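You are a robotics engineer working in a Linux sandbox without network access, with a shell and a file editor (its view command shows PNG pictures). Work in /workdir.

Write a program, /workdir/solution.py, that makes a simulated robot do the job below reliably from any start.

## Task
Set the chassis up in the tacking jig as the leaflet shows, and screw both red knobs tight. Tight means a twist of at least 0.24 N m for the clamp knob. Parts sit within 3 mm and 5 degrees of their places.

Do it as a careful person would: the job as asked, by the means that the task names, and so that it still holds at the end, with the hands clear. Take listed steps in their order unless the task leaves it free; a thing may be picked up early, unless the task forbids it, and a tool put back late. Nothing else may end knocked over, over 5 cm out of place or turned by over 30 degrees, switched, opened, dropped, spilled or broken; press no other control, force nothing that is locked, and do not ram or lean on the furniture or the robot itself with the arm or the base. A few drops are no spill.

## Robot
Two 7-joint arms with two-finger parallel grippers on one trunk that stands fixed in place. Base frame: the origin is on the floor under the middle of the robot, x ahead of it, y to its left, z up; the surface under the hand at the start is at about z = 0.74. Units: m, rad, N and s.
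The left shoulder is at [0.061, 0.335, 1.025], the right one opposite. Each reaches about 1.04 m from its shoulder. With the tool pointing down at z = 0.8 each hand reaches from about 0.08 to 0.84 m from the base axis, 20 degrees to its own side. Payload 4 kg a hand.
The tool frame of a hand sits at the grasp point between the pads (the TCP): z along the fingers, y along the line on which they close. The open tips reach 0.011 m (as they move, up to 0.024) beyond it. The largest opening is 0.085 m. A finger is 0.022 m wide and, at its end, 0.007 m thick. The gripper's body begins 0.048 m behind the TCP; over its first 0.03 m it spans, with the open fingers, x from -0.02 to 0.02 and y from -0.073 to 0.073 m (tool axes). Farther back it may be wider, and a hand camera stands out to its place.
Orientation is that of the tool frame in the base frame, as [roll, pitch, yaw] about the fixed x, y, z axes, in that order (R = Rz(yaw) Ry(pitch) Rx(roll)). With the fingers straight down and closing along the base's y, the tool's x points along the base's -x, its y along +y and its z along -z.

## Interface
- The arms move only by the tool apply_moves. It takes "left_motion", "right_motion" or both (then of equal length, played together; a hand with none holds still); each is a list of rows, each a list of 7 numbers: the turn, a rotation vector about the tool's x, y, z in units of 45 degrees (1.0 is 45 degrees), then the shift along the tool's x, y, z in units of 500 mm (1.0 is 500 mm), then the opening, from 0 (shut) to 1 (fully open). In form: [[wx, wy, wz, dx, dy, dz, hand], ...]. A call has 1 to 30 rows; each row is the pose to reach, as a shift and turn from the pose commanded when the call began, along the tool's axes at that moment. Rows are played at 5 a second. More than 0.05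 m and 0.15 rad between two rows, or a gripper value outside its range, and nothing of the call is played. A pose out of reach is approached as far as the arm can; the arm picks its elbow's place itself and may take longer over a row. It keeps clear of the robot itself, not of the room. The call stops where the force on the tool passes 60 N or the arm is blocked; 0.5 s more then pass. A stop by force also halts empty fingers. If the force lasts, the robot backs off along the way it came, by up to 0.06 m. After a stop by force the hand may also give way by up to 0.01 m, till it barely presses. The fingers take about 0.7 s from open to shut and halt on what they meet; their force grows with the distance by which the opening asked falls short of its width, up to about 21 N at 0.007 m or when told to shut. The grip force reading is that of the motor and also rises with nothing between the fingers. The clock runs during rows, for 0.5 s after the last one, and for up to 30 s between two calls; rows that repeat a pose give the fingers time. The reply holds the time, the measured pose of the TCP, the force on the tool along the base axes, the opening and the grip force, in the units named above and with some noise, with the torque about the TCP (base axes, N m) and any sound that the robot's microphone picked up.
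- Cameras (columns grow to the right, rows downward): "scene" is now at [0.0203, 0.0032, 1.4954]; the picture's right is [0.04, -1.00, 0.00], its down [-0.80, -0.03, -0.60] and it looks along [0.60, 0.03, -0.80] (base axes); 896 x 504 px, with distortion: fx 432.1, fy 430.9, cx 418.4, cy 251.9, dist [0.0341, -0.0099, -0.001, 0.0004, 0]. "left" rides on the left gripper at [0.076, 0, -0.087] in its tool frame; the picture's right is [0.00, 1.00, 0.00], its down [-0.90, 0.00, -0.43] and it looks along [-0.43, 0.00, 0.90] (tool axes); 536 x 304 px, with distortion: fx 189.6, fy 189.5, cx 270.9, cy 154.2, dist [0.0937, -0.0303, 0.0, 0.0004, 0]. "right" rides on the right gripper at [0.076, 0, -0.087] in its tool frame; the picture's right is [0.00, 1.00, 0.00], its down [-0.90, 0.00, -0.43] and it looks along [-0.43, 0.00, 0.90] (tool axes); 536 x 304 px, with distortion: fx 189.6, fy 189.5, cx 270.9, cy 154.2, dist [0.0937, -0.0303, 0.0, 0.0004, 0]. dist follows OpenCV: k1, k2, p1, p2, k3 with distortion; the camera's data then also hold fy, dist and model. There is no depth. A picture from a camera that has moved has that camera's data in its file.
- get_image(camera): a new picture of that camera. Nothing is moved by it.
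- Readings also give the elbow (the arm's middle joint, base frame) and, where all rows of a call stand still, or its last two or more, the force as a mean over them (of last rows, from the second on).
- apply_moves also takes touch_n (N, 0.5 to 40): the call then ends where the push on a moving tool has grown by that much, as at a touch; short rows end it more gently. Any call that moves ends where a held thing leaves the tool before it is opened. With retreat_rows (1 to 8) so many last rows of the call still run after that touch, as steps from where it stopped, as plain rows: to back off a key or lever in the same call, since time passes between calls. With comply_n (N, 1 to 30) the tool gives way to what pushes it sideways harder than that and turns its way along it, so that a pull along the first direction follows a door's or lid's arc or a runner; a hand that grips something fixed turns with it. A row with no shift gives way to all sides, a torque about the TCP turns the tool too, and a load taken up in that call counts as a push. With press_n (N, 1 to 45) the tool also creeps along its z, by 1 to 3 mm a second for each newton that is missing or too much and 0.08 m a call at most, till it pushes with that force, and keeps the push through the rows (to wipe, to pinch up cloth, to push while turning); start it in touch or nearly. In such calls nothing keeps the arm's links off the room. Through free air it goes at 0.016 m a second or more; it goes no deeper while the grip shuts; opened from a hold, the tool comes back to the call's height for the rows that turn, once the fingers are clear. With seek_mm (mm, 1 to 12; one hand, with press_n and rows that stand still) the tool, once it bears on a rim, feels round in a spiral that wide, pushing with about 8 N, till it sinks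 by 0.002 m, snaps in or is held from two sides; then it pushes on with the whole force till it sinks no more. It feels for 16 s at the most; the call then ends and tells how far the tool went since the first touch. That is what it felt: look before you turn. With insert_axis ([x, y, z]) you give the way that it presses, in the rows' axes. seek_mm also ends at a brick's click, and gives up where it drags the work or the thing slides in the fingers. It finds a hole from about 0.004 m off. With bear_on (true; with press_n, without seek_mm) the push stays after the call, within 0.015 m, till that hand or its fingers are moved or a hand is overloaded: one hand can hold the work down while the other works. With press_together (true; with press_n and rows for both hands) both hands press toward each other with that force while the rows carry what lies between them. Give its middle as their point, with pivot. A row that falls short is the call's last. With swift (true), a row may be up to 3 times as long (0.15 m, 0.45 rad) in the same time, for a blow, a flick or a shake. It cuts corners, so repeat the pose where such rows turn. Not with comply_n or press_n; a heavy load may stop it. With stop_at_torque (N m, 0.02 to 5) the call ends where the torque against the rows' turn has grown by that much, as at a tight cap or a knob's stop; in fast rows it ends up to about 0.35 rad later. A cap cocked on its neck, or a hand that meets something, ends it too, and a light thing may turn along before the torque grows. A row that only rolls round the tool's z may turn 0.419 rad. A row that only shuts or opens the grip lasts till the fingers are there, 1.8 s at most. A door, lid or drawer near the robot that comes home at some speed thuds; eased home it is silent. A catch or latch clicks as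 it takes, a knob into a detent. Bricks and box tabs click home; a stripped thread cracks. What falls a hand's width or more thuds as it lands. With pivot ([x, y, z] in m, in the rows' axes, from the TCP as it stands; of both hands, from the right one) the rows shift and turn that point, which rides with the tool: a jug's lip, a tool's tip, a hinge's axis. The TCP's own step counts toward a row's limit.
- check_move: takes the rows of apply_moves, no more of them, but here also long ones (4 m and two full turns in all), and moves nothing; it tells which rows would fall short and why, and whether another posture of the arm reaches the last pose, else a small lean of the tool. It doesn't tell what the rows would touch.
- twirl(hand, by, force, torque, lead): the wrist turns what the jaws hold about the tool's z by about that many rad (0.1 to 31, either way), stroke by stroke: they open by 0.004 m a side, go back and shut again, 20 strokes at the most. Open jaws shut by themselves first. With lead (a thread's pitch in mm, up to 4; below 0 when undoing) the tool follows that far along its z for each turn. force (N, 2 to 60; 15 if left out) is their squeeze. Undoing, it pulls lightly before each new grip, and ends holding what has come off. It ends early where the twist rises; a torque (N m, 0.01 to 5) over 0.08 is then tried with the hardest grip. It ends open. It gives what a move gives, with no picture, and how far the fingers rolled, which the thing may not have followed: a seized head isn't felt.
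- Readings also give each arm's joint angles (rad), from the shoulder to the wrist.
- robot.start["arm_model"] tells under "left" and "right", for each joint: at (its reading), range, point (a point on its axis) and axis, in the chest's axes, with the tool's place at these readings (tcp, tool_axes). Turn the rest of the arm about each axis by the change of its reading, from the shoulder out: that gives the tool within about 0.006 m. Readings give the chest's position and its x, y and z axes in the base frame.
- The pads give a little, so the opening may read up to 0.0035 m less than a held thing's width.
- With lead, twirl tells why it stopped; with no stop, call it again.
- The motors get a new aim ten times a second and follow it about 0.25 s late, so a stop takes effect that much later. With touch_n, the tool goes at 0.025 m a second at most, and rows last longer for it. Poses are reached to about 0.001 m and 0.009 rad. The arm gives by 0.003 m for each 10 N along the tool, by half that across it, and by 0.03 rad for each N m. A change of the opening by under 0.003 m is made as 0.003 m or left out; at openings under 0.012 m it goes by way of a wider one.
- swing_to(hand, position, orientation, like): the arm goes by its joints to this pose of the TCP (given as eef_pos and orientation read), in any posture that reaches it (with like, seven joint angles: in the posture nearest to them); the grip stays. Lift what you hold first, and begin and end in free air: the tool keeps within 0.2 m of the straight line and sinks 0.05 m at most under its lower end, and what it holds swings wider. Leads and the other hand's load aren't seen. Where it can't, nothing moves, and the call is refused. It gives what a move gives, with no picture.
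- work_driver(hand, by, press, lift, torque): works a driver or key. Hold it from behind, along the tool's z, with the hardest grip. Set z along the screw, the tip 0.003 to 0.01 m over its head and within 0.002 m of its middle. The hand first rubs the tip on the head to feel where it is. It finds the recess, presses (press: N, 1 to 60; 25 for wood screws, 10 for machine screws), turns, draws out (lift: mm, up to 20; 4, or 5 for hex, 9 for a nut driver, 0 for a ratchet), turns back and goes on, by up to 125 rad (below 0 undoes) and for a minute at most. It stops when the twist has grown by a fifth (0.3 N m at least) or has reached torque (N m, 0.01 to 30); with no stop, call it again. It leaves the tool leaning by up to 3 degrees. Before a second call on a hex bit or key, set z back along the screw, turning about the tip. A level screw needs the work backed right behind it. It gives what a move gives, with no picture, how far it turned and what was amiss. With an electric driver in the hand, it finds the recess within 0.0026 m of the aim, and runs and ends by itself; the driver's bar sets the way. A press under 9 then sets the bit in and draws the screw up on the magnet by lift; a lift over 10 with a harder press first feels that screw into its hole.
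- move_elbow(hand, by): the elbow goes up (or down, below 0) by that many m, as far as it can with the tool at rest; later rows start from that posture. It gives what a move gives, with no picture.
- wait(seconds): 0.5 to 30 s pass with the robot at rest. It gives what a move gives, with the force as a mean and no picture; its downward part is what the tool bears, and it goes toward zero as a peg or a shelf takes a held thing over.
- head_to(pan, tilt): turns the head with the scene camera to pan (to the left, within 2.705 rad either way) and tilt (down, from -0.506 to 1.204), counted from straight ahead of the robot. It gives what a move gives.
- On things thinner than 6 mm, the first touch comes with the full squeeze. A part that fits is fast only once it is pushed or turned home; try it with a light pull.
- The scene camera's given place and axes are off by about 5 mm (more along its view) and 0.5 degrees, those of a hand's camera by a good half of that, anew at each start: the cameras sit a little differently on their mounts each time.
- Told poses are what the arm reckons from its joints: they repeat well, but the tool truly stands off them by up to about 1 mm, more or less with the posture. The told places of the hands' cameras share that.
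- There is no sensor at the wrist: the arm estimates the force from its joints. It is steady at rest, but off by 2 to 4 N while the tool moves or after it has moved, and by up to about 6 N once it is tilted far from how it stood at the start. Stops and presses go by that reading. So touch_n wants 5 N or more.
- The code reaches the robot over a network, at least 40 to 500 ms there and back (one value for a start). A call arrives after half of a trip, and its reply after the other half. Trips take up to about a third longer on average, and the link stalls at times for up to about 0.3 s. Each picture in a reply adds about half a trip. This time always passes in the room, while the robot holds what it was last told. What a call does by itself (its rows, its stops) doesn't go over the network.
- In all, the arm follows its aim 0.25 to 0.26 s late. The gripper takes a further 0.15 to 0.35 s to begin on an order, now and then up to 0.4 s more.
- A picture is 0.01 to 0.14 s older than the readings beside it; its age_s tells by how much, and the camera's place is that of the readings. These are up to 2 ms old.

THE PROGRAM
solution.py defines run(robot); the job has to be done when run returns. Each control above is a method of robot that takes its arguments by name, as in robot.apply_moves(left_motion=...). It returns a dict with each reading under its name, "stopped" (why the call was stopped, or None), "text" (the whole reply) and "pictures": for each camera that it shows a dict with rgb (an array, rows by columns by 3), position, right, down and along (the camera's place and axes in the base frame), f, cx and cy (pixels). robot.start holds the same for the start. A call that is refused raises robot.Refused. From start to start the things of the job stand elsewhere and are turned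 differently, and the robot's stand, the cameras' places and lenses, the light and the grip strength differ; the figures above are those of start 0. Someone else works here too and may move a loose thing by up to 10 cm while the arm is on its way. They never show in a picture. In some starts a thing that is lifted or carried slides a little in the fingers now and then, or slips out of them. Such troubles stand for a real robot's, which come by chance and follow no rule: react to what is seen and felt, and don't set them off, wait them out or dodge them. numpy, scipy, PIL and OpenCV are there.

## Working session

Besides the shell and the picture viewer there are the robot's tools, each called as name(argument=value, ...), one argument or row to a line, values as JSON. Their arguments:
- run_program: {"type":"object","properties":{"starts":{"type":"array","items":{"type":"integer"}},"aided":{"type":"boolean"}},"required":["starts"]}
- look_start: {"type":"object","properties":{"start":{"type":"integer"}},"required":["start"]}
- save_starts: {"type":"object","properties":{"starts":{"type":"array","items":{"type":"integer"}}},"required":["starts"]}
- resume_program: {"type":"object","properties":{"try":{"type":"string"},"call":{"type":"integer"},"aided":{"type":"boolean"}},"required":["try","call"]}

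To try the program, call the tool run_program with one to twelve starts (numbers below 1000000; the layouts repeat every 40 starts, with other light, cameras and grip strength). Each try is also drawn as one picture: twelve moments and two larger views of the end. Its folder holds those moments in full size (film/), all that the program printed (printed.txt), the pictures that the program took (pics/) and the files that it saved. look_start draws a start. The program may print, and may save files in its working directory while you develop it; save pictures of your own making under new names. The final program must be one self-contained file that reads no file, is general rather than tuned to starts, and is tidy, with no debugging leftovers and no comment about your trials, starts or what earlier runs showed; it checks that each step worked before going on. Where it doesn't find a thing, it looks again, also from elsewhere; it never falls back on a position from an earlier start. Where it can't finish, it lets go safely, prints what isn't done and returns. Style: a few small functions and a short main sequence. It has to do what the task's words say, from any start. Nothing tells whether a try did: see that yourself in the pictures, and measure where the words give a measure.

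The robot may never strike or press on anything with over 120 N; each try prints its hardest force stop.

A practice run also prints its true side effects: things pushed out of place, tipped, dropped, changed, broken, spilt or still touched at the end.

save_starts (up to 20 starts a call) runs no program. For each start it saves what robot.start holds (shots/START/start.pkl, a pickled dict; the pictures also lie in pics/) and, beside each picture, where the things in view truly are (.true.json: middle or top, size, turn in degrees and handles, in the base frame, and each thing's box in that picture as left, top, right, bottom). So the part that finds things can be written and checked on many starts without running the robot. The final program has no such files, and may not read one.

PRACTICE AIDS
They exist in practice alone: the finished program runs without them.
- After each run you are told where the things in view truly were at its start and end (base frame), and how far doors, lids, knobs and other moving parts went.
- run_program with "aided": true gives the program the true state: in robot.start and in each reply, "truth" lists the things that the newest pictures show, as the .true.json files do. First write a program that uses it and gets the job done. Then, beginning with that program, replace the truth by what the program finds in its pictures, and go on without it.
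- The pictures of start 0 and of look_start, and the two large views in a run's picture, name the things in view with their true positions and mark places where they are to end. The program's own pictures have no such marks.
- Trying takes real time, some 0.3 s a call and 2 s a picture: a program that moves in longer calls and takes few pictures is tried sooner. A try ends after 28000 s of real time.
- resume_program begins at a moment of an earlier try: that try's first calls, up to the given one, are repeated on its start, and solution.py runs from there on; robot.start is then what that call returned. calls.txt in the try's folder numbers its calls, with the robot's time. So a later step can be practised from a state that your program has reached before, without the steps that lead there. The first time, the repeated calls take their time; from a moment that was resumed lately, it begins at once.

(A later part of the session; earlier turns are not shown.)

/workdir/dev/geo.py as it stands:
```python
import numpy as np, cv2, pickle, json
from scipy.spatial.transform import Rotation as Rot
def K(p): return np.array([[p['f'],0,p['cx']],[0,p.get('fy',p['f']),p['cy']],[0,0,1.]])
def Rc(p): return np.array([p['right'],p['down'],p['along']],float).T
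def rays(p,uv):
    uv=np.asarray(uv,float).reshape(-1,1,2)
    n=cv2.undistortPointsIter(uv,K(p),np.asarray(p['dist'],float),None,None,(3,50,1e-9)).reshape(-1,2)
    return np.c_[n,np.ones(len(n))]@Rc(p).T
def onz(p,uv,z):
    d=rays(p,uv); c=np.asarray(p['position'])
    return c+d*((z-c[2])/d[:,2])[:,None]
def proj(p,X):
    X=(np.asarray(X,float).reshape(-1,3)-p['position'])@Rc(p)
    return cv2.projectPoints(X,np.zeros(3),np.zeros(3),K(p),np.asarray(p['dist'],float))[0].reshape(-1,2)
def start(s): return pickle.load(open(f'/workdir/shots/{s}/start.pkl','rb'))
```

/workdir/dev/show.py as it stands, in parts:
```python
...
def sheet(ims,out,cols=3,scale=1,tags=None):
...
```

```bash
cd /workdir/dev; head -14 ../runs/005_start0/printed.txt; python3 -c "
from geo import *; from show import *
A,L=pickle.load(open('../runs/005_start0/shots.pkl','rb'))
print([(i,s['tag']) for i,s in enumerate(A+L)])
S=A+L
sheet([s['rgb'] for s in S[:15]],'../v/a.png',3,1.1,[f'{i} '+s['tag'] for i,s in enumerate(S)])
sheet([s['rgb'] for s in S[15:30]],'../v/b.png',3,1.1,[f'{i} '+s['tag'] for i,s in enumerate(S)][15:])
"
```

```text
jig 0 [-0.0001  0.0001  0.0002] [-0.0016  0.002   0.0006] [ 0.485  0.984 -0.447  0.82   0.377  1.398  2.33 ]
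jig -45 [ 0.0001 -0.0004  0.0003] [ 0.0004 -0.      0.0018] [ 0.677  1.014  0.079  0.681 -0.068  1.449  1.731]
jig -90 [ 0.0001 -0.0002 -0.0001] [ 0.0066 -0.      0.0012] [ 0.681  1.108  0.166  0.475 -0.145  1.559  0.967]
jig -135 [ 0.0002  0.0002 -0.0004] [-0.0016  0.002  -0.0014] [ 0.564  1.25  -0.59   0.218  0.559  1.712  0.098]
jig -180 [-0.0004 -0.0001 -0.0002] [-0.0016 -0.002   0.002 ] [ 0.604  1.155  0.134  0.372 -0.124  1.614 -0.553]
jig -225 [ 0.0005 -0.0008 -0.    ] [0.0036 0.002  0.0014] [ 0.628  1.066  0.279  0.576 -0.246  1.522 -1.262]
jig -270 [-0.0002 -0.0016 -0.0023] [ 0.0006 -0.      0.0008] [ 0.716  0.983  0.445  0.801 -0.37   1.415 -1.97 ]
jigc 0 0.07 [-0.0001  0.     -0.0019] [ 0.0016 -0.007   0.0016] [ 0.607  1.237 -0.621  0.384  0.576  1.59   2.316]
jigc 0 -0.07 [0.0003 0.     0.0003] [ 0.0036 -0.      0.0004] [ 0.318  0.955 -0.515  1.025  0.433  1.257  2.367]
jigc -90 0.07 it found no way there; nothing moved
jigc -90 -0.07 [-0.0001  0.0001  0.0005] [-0.0016  0.002   0.0032] [ 0.67   0.967  0.34   0.911 -0.288  1.304  1.182]
jigc -180 0.07 it found no way there; nothing moved
jigc -180 -0.07 [ 0.0002  0.0002 -0.    ] [ 0.0004  0.     -0.002 ] [ 0.661  0.993  0.431  0.876 -0.368  1.333 -0.326]
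chan [0.0003 0.0002 0.0003] [ 0.0016 -0.005  -0.0001] [ 0.475  0.902 -0.641  1.372  0.567  1.051  0.986]
[(0, 'jig 0'), (1, 'jig -45'), (2, 'jig -90'), (3, 'jig -135'), (4, 'jig -180'), (5, 'jig -225'), (6, 'jig -270'), (7, 'jigc 0 0.07'), (8, 'jigc 0 -0.07'), (9, 'jigc -90 -0.07'), (10, 'jigc -180 -0.07'), (11, 'chan'), (12, 'chan'), (13, 'chan'), (14, 'pin'), (15, 'pin'), (16, 'post'), (17, 'strap'), (18, 'washer'), (19, 'washer'), (20, 'knob'), (21, 'stud'), (22, 'rack'), (23, 'rack'), (24, 'rack'), (25, 'wall'), (26, 'div'), (27, 'spine'), (28, 'chan'), (29, 'jig 0'), (30, 'jig -90'), (31, 'jig -180')]
```

View /workdir/v/a.png

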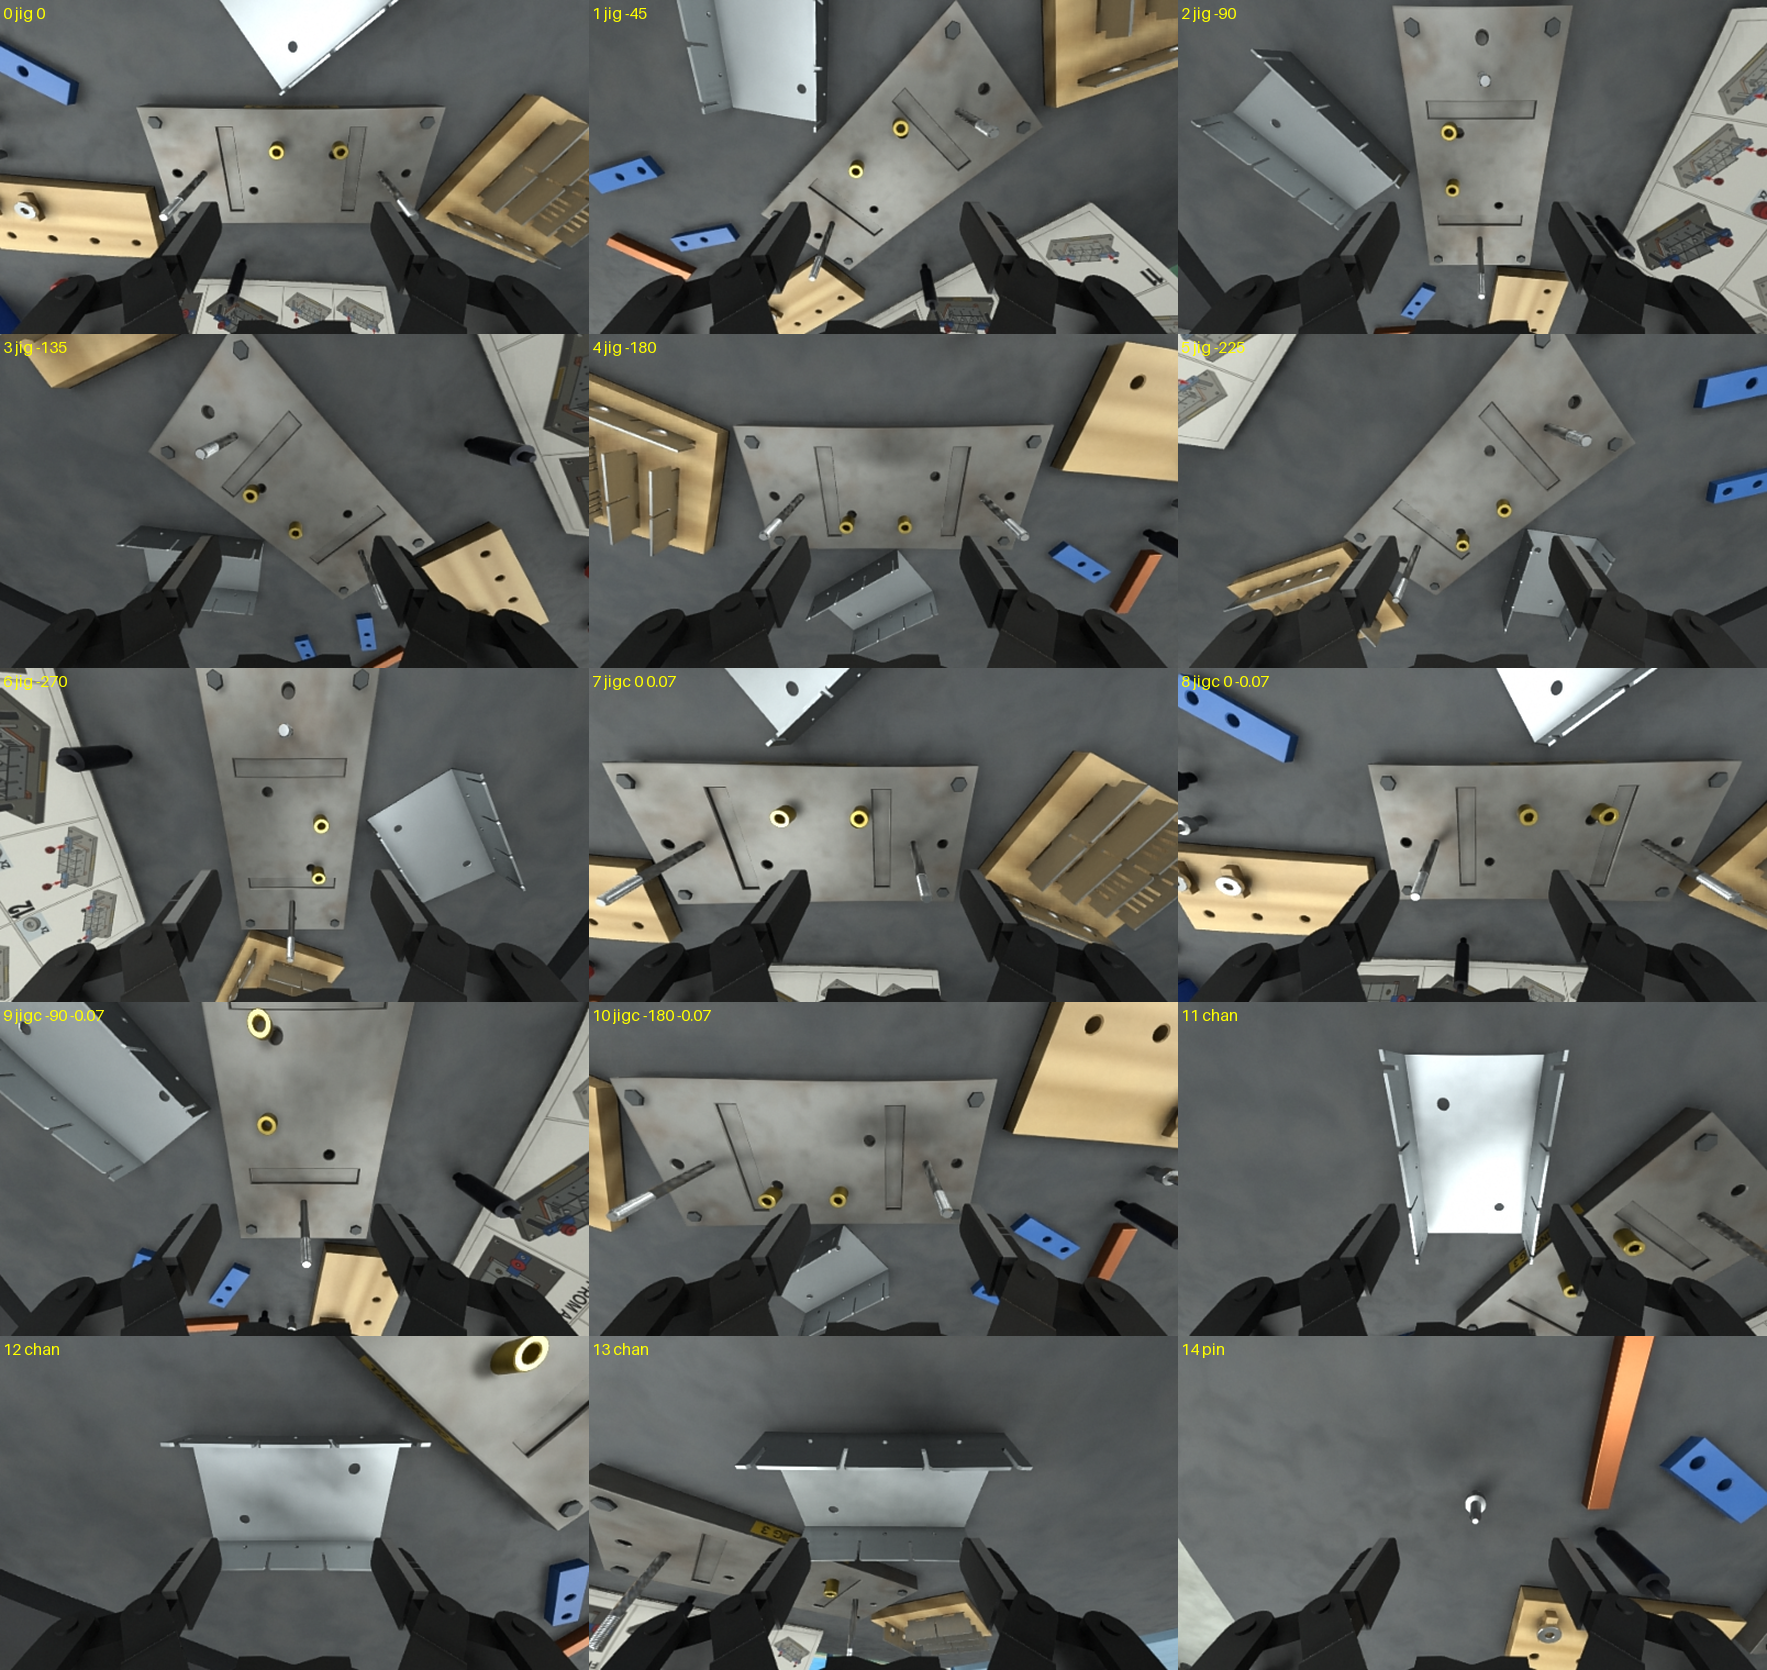

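View /workdir/v/b.png

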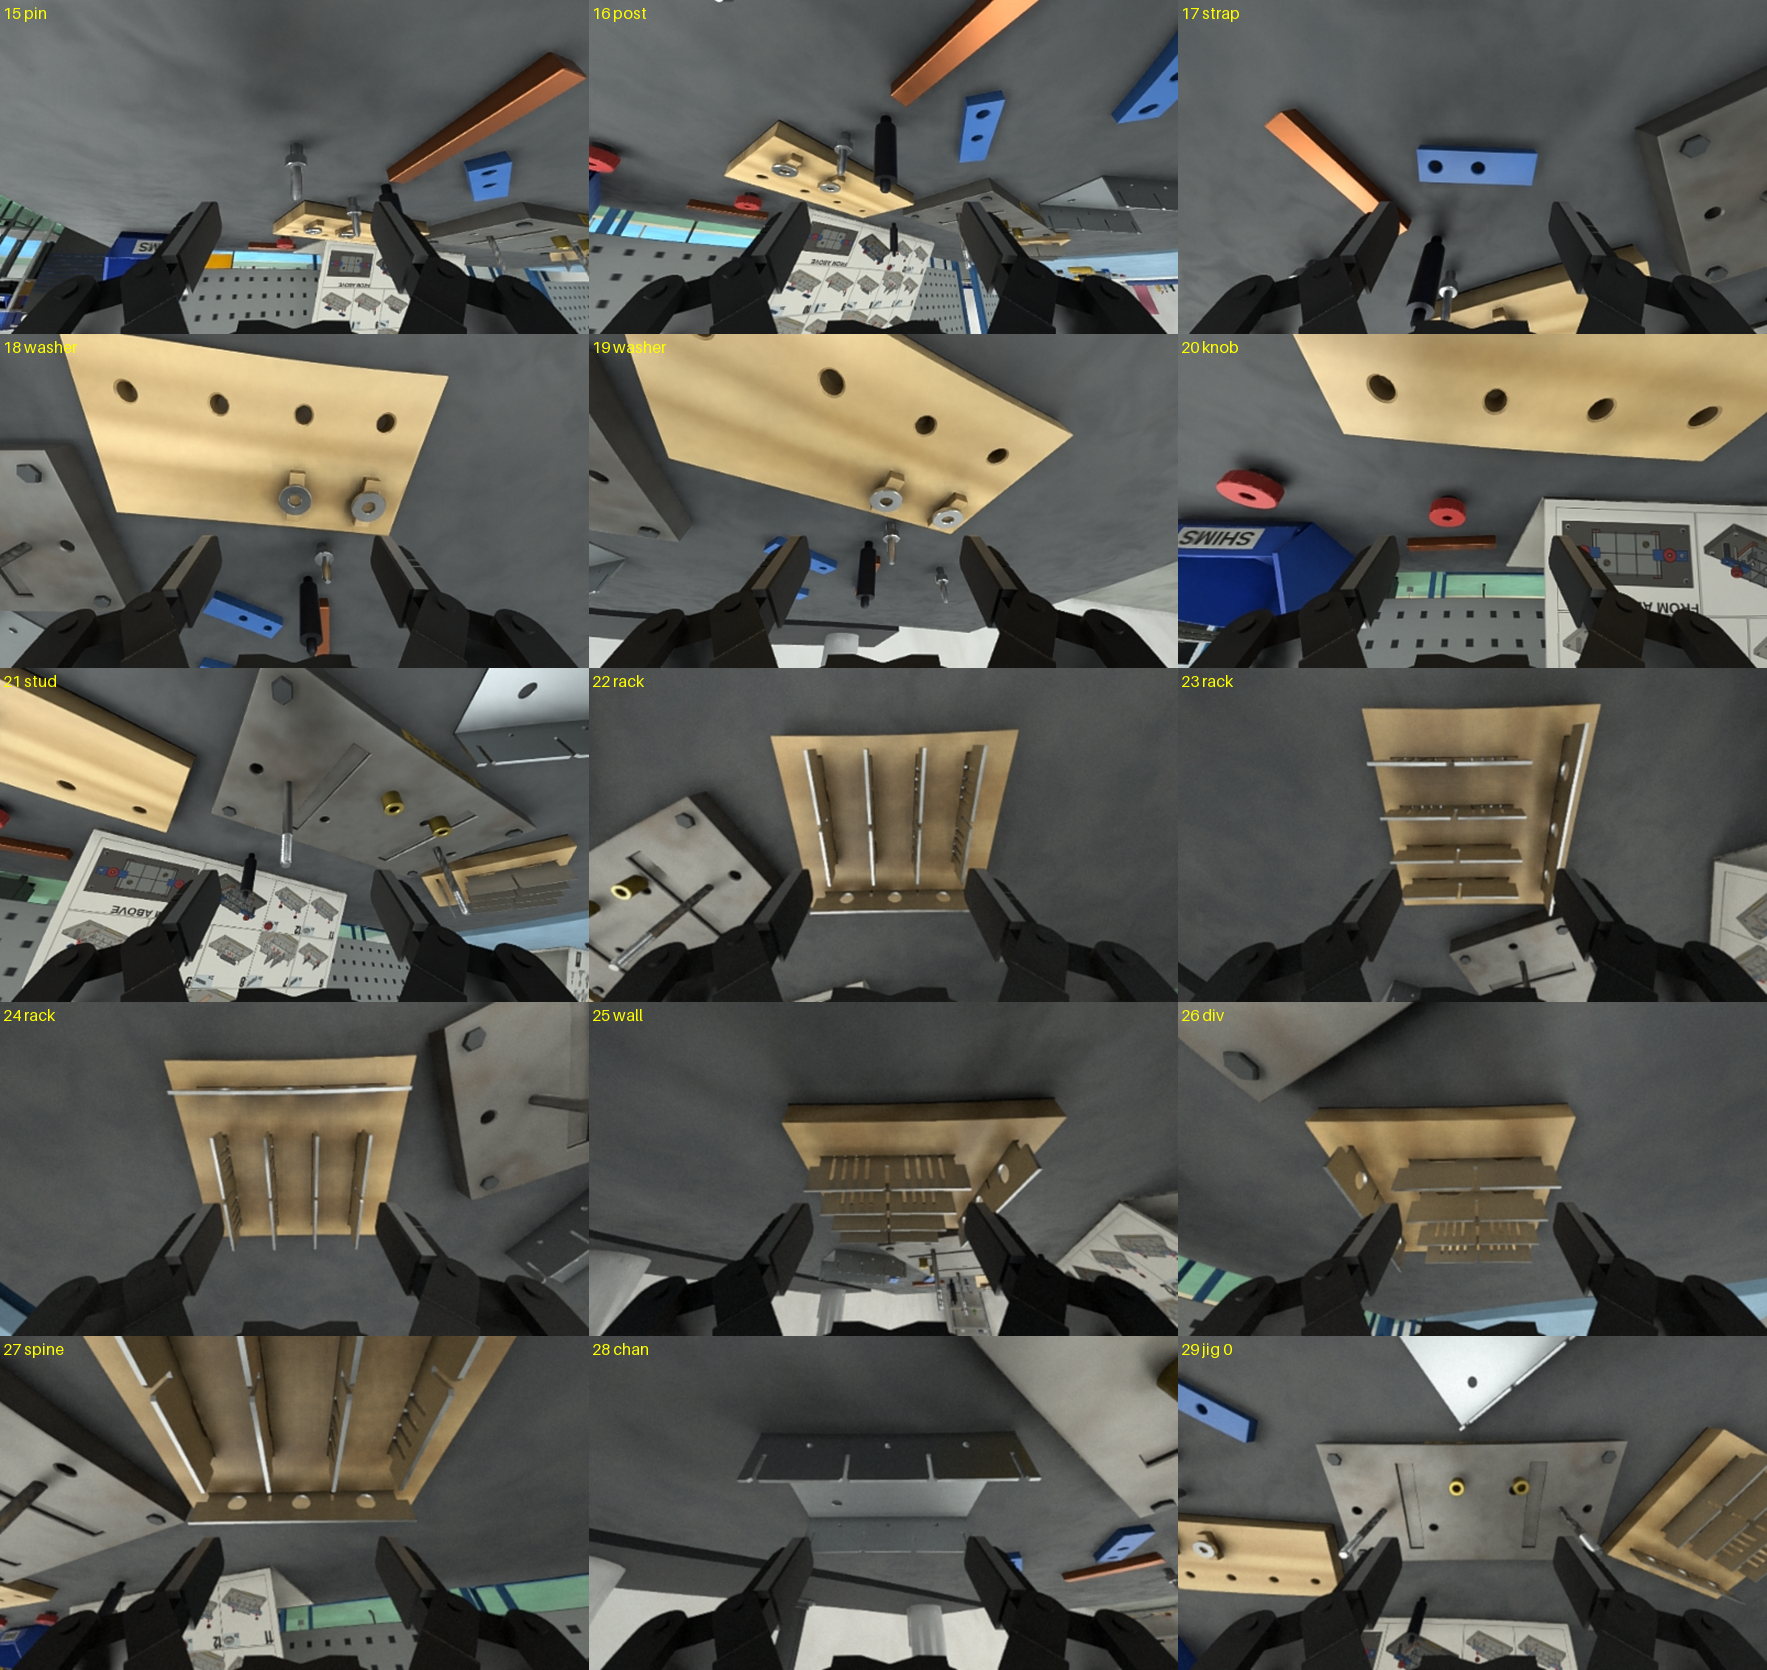

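```bash
cd /workdir/dev; python3 -c "
from geo import *; from show import *
A,L=pickle.load(open('../runs/005_start0/shots.pkl','rb'))
S=A+L
def c(i,x,y,w=80,h=80): return S[i]['rgb'][y-h//2:y+h//2,x-w//2:x+w//2][::-1,::-1]
sheet([c(15,268,155),c(16,270,140),c(16,232,140),c(14,270,156),c(18,268,148),c(19,270,148),c(20,68,140),c(20,246,160),c(21,262,145),c(17,255,152),c(13,232,115),c(13,160,112)],'../v/a.png',4,5.5)
"
```

```text
(no output)
```

View /workdir/v/a.png

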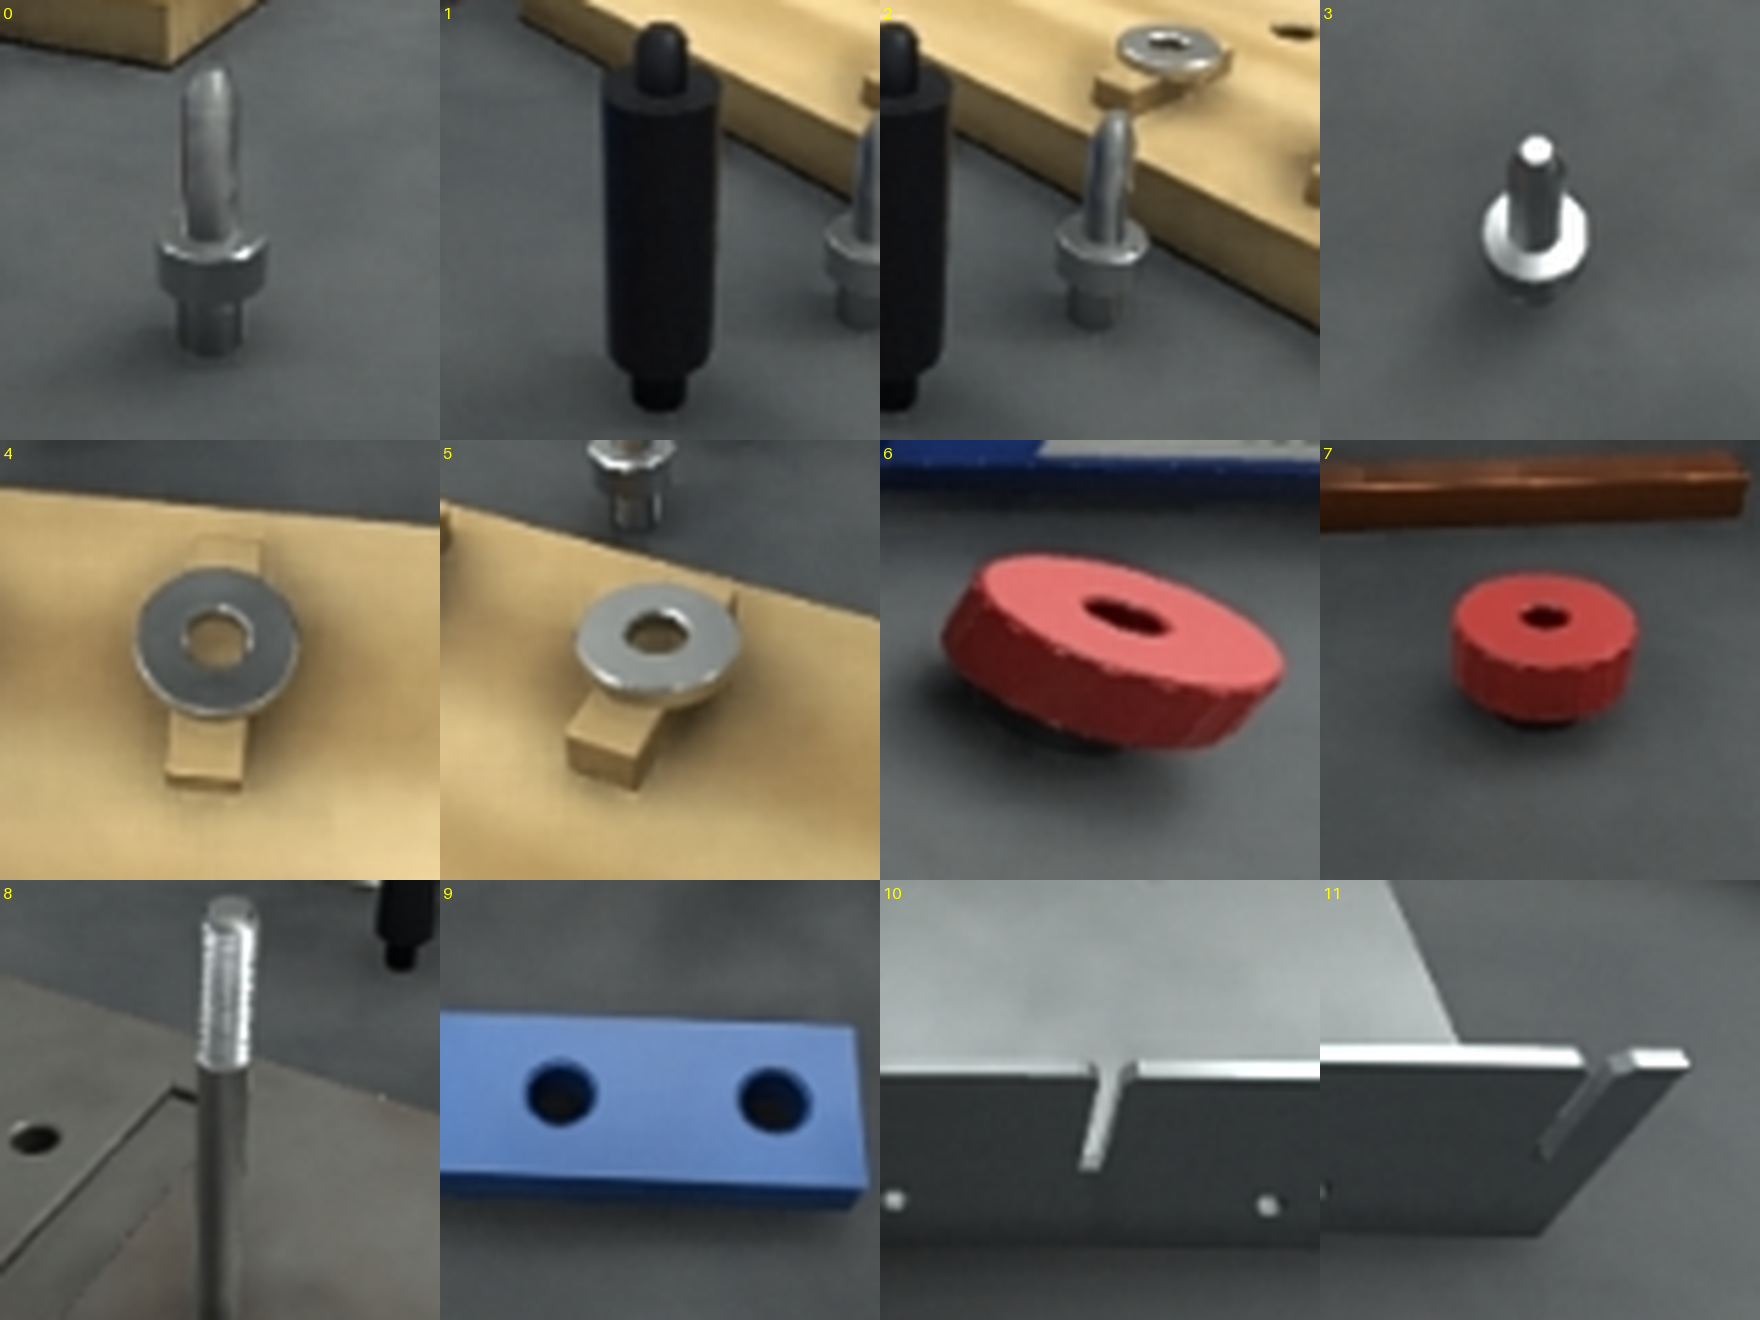

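```bash
cd /workdir/dev; cat >> geo.py <<'E'
def rect(p,o,ex,ey,w,h,res=0.0003):
    "picture of the plane through o: columns along ex, rows along ey"
    u=(np.arange(int(w/res))+.5)*res-w/2; v=(np.arange(int(h/res))+.5)*res-h/2
    U,V=np.meshgrid(u,v); X=np.array(o)+U[...,None]*np.array(ex)+V[...,None]*np.array(ey)
    uv=proj(p,X.reshape(-1,3)).reshape(*U.shape,2).astype(np.float32)
    return cv2.remap(p['rgb'],uv[...,0],uv[...,1],cv2.INTER_CUBIC)
def grid(im,w,h,res,step=0.01):
    im=im.copy()
    for k in range(-40,41):
        x=int(round((k*step+w/2)/res-.5)); y=int(round((k*step+h/2)/res-.5)); c=(255,0,0) if k==0 else (255,255,0) if k%5==0 else (0,255,255)
        if 0<=x<im.shape[1]: im[::4,x]=c
        if 0<=y<im.shape[0]: im[y,::4]=c
    return im
E
python3 -c "
from geo import *; from show import *
A,L=pickle.load(open('../runs/005_start0/shots.pkl','rb'))
S=A+L
J=[0.613,0.056,0.76]
sheet([grid(rect(S[i],J,[0,-1,0],[-1,0,0],0.34,0.18,0.0004),0.34,0.18,0.0004) for i in (0,4,2,6)],'../v/a.png',2,1)
"
```

```text
(no output)
```

View /workdir/v/a.png

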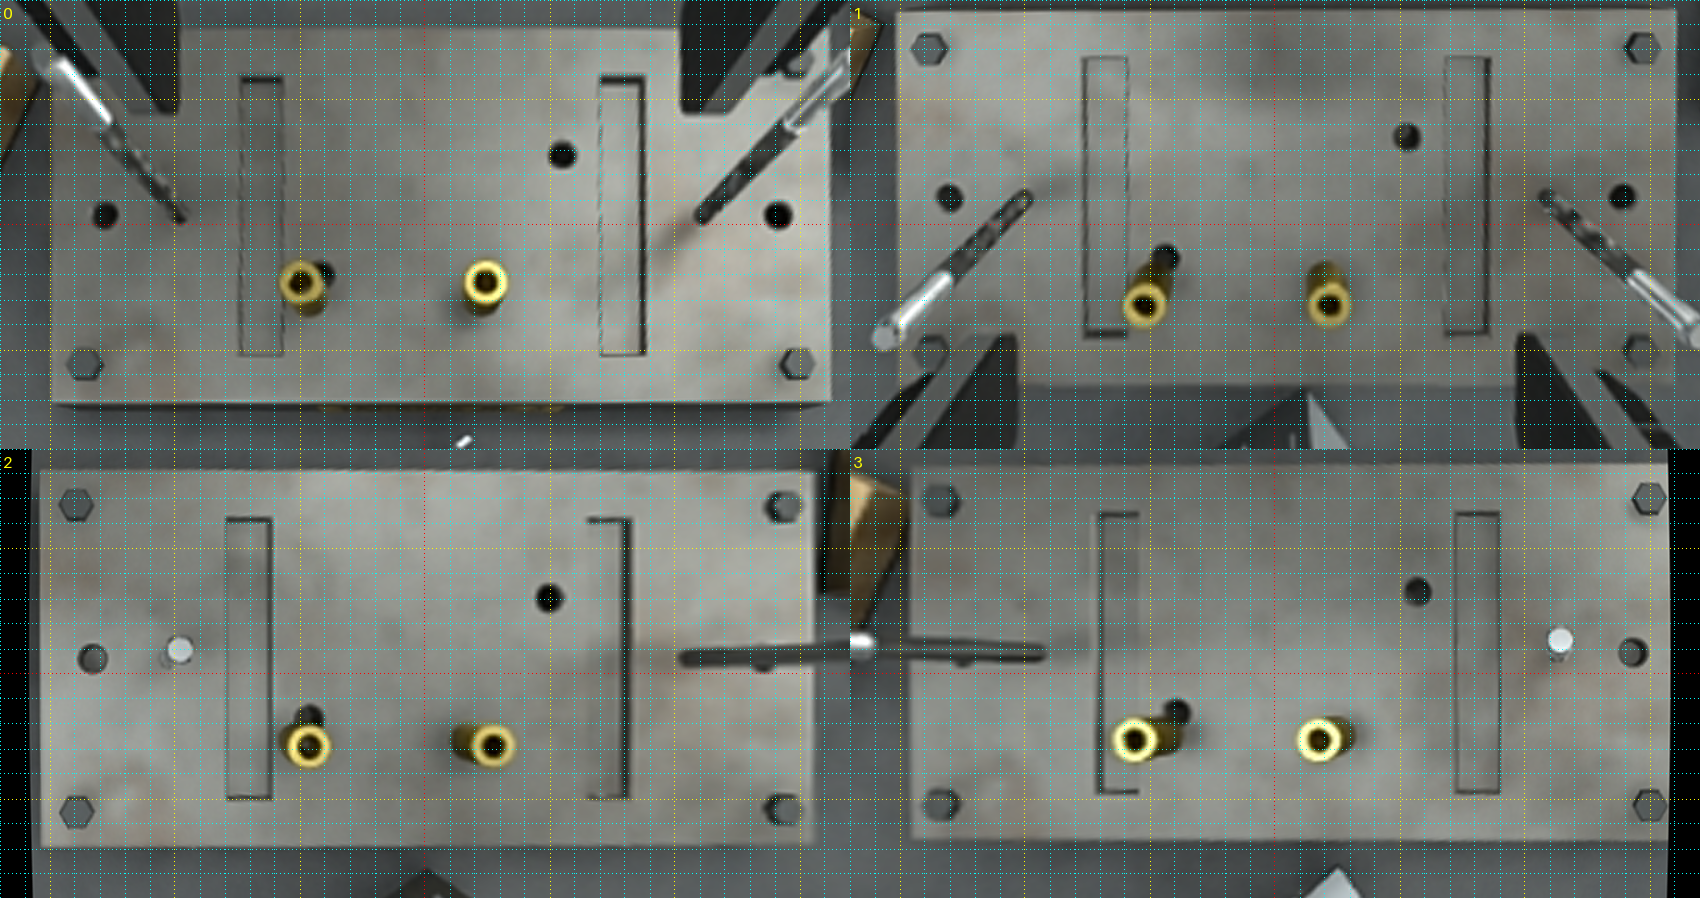

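```bash
cd /workdir/dev; cat > fitlib.py <<'E'
import numpy as np, cv2
from scipy.spatial.transform import Rotation as Rot
Z=np.array([0,0,1.])
def rv(w): return cv2.Rodrigues(np.asarray(w,float))[0]
def Rz(a): return rv([0,0,a])
class View:
    def __init__(s,p,mount=None):
        s.p=p; s.rgb=p['rgb']; s.C0=np.array(p['position'],float)
        u,_,vt=np.linalg.svd(np.array([p['right'],p['down'],p['along']],float).T); s.R0=u@vt
        s.f=np.array([p['f'],p['fy']]); s.c=np.array([p['cx'],p['cy']]); s.k=np.array(p['dist'],float)
        s.img=s.rgb.astype(np.float32); s.gray=s.img.mean(2)
        s.set(np.zeros(6) if mount is None else mount)
        s.mask=np.ones(s.gray.shape,np.float32)
        if s.rgb.shape[1]<600:
            d=(s.gray<48).astype(np.uint8); d[:170]=0
            n,l=cv2.connectedComponents(d); m=np.isin(l,[i for i in np.unique(l[-1]) if i]).astype(np.uint8)
            m=cv2.dilate(cv2.morphologyEx(m,cv2.MORPH_CLOSE,np.ones((15,15))),np.ones((11,11)))
            s.mask=1-m.astype(np.float32)
    def set(s,m): s.C=s.C0+s.R0@m[:3]; s.R=s.R0@rv(m[3:6])
    def project(s,X):
        q=(X-s.C)@s.R; x,y=q[...,0]/q[...,2],q[...,1]/q[...,2]; r=np.minimum(x*x+y*y,3.2); k1,k2,p1,p2,k3=s.k
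        g=1+r*(k1+r*(k2+r*k3))
        return np.stack([x*g+2*p1*x*y+p2*(r+2*x*x),y*g+p1*(r+2*y*y)+2*p2*x*y],-1)*s.f+s.c
    def pic(s):
        p=dict(s.p); p['position']=s.C; p['right'],p['down'],p['along']=s.R.T; return p
def sample(im,uv):
    uv=uv.astype(np.float32); return cv2.remap(im,uv[...,0],uv[...,1],cv2.INTER_CUBIC,borderMode=cv2.BORDER_CONSTANT)
# edges: rows of [P(3),T(3),O(3),pol]
def line(a,b,out,n,pol=1):
    a,b=np.array(a,float),np.array(b,float); t=(np.arange(n)+.5)[:,None]/n
    return np.c_[a+(b-a)*t,np.tile((b-a)/np.linalg.norm(b-a),(n,1)),np.tile(out,(n,1)),np.full(n,pol)]
def ring(c,r,n,pol=1,ex=(1,0,0),ey=(0,1,0),a0=0,a1=2*np.pi):
    a=(a0+(np.arange(n)+.5)/n*(a1-a0))[:,None]; o=np.cos(a)*ex+np.sin(a)*ey
    return np.c_[c+r*o,-np.sin(a)*ex+np.cos(a)*ey,o,np.full(n,pol)]
def place(E,R,t): return np.c_[E[:,:3]@R.T+t,E[:,3:6]@R.T,E[:,6:9]@R.T,E[:,9:]]
def search(v,E,reach,im=None):
    im=v.gray if im is None else im
    u=v.project(E[:,:3]); t=v.project(E[:,:3]+1e-4*E[:,3:6])-u; t/=np.linalg.norm(t,axis=1)[:,None]+1e-12
    n=np.c_[t[:,1],-t[:,0]]; n*=np.where(((v.project(E[:,:3]+1e-4*E[:,6:9])-u)*n).sum(1)<0,-1,1)[:,None]
    s=np.arange(-reach-1,reach+1.01,.5); pts=u[:,None]+s[:,None]*n[:,None]
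    prof=sum(sample(im,pts+k*t[:,None]) for k in (-.7,0,.7))/3
    d=prof[:,:-2]-prof[:,2:]; s=s[1:-1]
    d=np.where(E[:,9:10]==0,abs(d),d*E[:,9:10])
    pk=(d[:,1:-1]>=d[:,:-2])&(d[:,1:-1]>d[:,2:])
    k=(d[:,1:-1]*pk*np.exp(-.5*(s[1:-1]/reach)**2)).argmax(1)+1; i=np.arange(len(u))
    a,b,c=d[i,k-1],d[i,k],d[i,k+1]
    off=s[k]+.25*(a-c)/np.minimum(a-2*b+c,-1e-6)
    ok=pk[i,k-1]&(b>3)&(sample(v.mask,pts[:,[0,-1]]).min(1)>.9)
    return n,(u*n).sum(1)+off,ok*np.minimum(b/15,1)
def fit(views,model,x,sig,reaches=(8,4,2,2),x0=None,chan=None):
    x=np.array(x,float); sig=np.array(sig,float); x0=x.copy() if x0 is None else x0
    for reach in reaches:
        M=[search(v,model(x,v),reach,None if chan is None else chan(v)) for v in views]
        w0=np.concatenate([m[2] for m in M])
        def res(x): return np.concatenate([(v.project(model(x,v)[:,:3])*m[0]).sum(1)-m[1] for v,m in zip(views,M)]) if not hasattr(model,'pre') else None
        def res(x):
            out=[]
            for v,m in zip(views,M):
                E=model(x,v); out.append((v.project(E[:,:3])*m[0]).sum(1)-m[1])
            return np.concatenate(out)
        r=res(x); r=np.where(w0>0,r,0); J=np.array([(res(x+1e-3*s*e)-res(x))/1e-3 for s,e in zip(sig,np.eye(len(x)))]).T; J[w0==0]=0
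        d=np.zeros(len(x))
        for sc in np.geomspace(reach*.6,max(reach*.12,.3),8):
            e=r+J@d; w=w0/(1+(e/sc)**2)**2/.4**2
            H=J.T@(J*w[:,None])+np.eye(len(x)); d=-np.linalg.solve(H,J.T@(w*r)+(x-x0)/sig)
        x=x+d*sig
    e=r+J@d; good=(w0>0)&(abs(e)<.8)
    for v in views: model(x,v)
    return x,np.sqrt(np.diag(np.linalg.inv(H)))*sig,good.sum()/len(e),np.sqrt(np.mean(e[good]**2))
def overlay(v,E,scale=3,margin=12):
    u=v.project(E[:,:3]); lo=np.maximum(u.min(0)-margin,0).astype(int); hi=np.minimum(u.max(0)+margin,v.gray.shape[::-1]).astype(int)
    im=cv2.resize(v.rgb[lo[1]:hi[1],lo[0]:hi[0]],None,fx=scale,fy=scale,interpolation=cv2.INTER_CUBIC)
    for p in (u-lo+.5)*scale-.5: cv2.circle(im,(int(p[0]*16),int(p[1]*16)),16,(255,0,255),-1,cv2.LINE_AA,4)
    return im
E
cat > m1.py <<'E'
from geo import *; from show import *; from fitlib import *
np.set_printoptions(precision=2,suppress=True,linewidth=160)
A,L=pickle.load(open('../runs/005_start0/shots.pkl','rb')); S=A+L
def jig(d):
    a,b,hu,pu,pv,r1,r2=d
    E=[line([-a,s*b,0],[a,s*b,0],[0,s,0],40) for s in(1,-1)]+[line([s*a,-b,0],[s*a,b,0],[s,0,0],20) for s in (1,-1)]
    E+=[ring([s*hu,0,0],r1,16,-1) for s in (1,-1)]+[ring([s*pu,s*pv,0],r2,16,-1) for s in (1,-1)]
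    return np.vstack(E)
def model(x,v):
    v.set(x[4:10]); return place(jig(x[10:17]),Rz(x[3]),x[:3])
out={}
for name,idx in (('right',list(range(11))),('left',[29,30,31])):
    V=[View(S[i]) for i in idx]
    x=[.62,.0515,.76,-np.pi/2]+[0]*6+[.155,.075,.135,.048,.024,.0055,.0055]
    sig=[.01,.01,.0001,.02]+[.003]*3+[.006]*3+[.001]*7
    x,sd,fr,rms=fit(V,model,x,sig,(10,8,5,3,2,2,2))
    print(name,fr,rms); print(x*1000); print(sd*1000)
    out[name]=x
    for v in V:
        y,sd,fr,rms=fit([v],lambda y,v:place(jig(x[10:17]),Rz(y[3]),y[:3]),x[:4],[.003,.003,.003,.01],(2,2))
        print(v.p['tag'],(y-x[:4])*1000,round(fr,2),round(rms,2))
pickle.dump(out,open('cal0.pkl','wb'))
E
python3 m1.py
```

```text
right 0.799407114624506 0.2363172061150314
[  620.42    50.62   760.   -1569.02     1.8      0.91     3.24    -8.9     -2.57    -1.67   154.63    74.59   133.94    47.98    23.93     5.58     5.52]
[0.02 0.03 0.1  0.46 0.09 0.12 0.16 0.44 0.34 0.4  0.09 0.05 0.1  0.06 0.06 0.04 0.04]
jig 0 [-0.09 -0.1   0.1   0.1 ] 0.82 0.16
jig -45 [-0.09  0.11  0.02 -0.7 ] 0.83 0.15
jig -90 [-0.08  0.01 -0.25 -0.43] 0.95 0.21
jig -135 [ 0.18 -0.56 -0.02 -0.4 ] 0.77 0.2
jig -180 [-0.14 -0.09 -0.13  2.09] 0.89 0.22
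jig -225 [ 0.08  0.04 -0.01  0.09] 0.82 0.2
jig -270 [ 0.02  0.06 -0.07 -0.98] 0.82 0.22
jigc 0 0.07 [ 0.    0.06  0.07 -0.43] 0.81 0.21
jigc 0 -0.07 [ 0.09  0.13  0.07 -0.23] 0.8 0.19
jigc -90 -0.07 [-0.11  0.   -0.15 -0.64] 0.51 0.21
jigc -180 -0.07 [ 0.01 -0.16  0.1   1.22] 0.79 0.23
left 0.8586956521739131 0.2552505411028424
[  620.89    50.68   760.   -1564.51    -0.99     3.3      3.2      3.91    -1.47     0.76   155.51    75.17   134.68    48.3     23.97     5.3      5.31]
[0.06 0.07 0.1  5.63 0.66 0.26 1.03 0.98 2.6  5.07 0.65 0.32 0.57 0.23 0.16 0.08 0.09]
jig 0 [-0.11  0.03  0.03  0.22] 0.83 0.2
jig -90 [ 0.06 -0.29  0.02 -0.64] 0.91 0.21
jig -180 [0.06 0.38 0.19 1.17] 0.89 0.24
```

```bash
cd /workdir/dev; cat > m2.py <<'E'
from geo import *; from show import *; from fitlib import *
np.set_printoptions(precision=2,suppress=True,linewidth=160)
A,L=pickle.load(open('../runs/005_start0/shots.pkl','rb')); S=A+L
cal=pickle.load(open('cal0.pkl','rb'))
V=[View(s,cal['right' if i<len(A) else 'left'][4:10]) for i,s in enumerate(S)]
def R(i,o,ex,ey,w,h,res=0.0002,g=True):
    im=rect(V[i].pic(),o,ex,ey,w,h,res); return grid(im,w,h,res) if g else im
def ax(deg): a=np.radians(deg); return np.array([np.cos(a),np.sin(a),0]),np.array([-np.sin(a),np.cos(a),0])
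E
python3 -c "
from m2 import *
ex,ey=ax(-54); C=np.array([0.443,0.077,0])
sheet([R(11,C+Z*.78,ex,-ey,.176,.11),R(12,C+Z*.742,ex,-ey,.176,.11),R(13,C+Z*.76-ey*.05,ex,-Z,.176,.11),R(28,C+Z*.76+ey*.05,ex,-Z,.176,.11)],'../v/a.png',2,1)
ex,ey=ax(-25)
sheet([R(25,[.655,.399,.767],ex,-Z,.176,.06),R(26,[.607,.295,.767],ex,-Z,.176,.06),R(27,[.707,.312,.767],ey,-Z,.176,.06),R(23,[.655,.399,.786],ex,-ey,.176,.06)],'../v/b.png',2,1)
"
```

```text
(no output)
```

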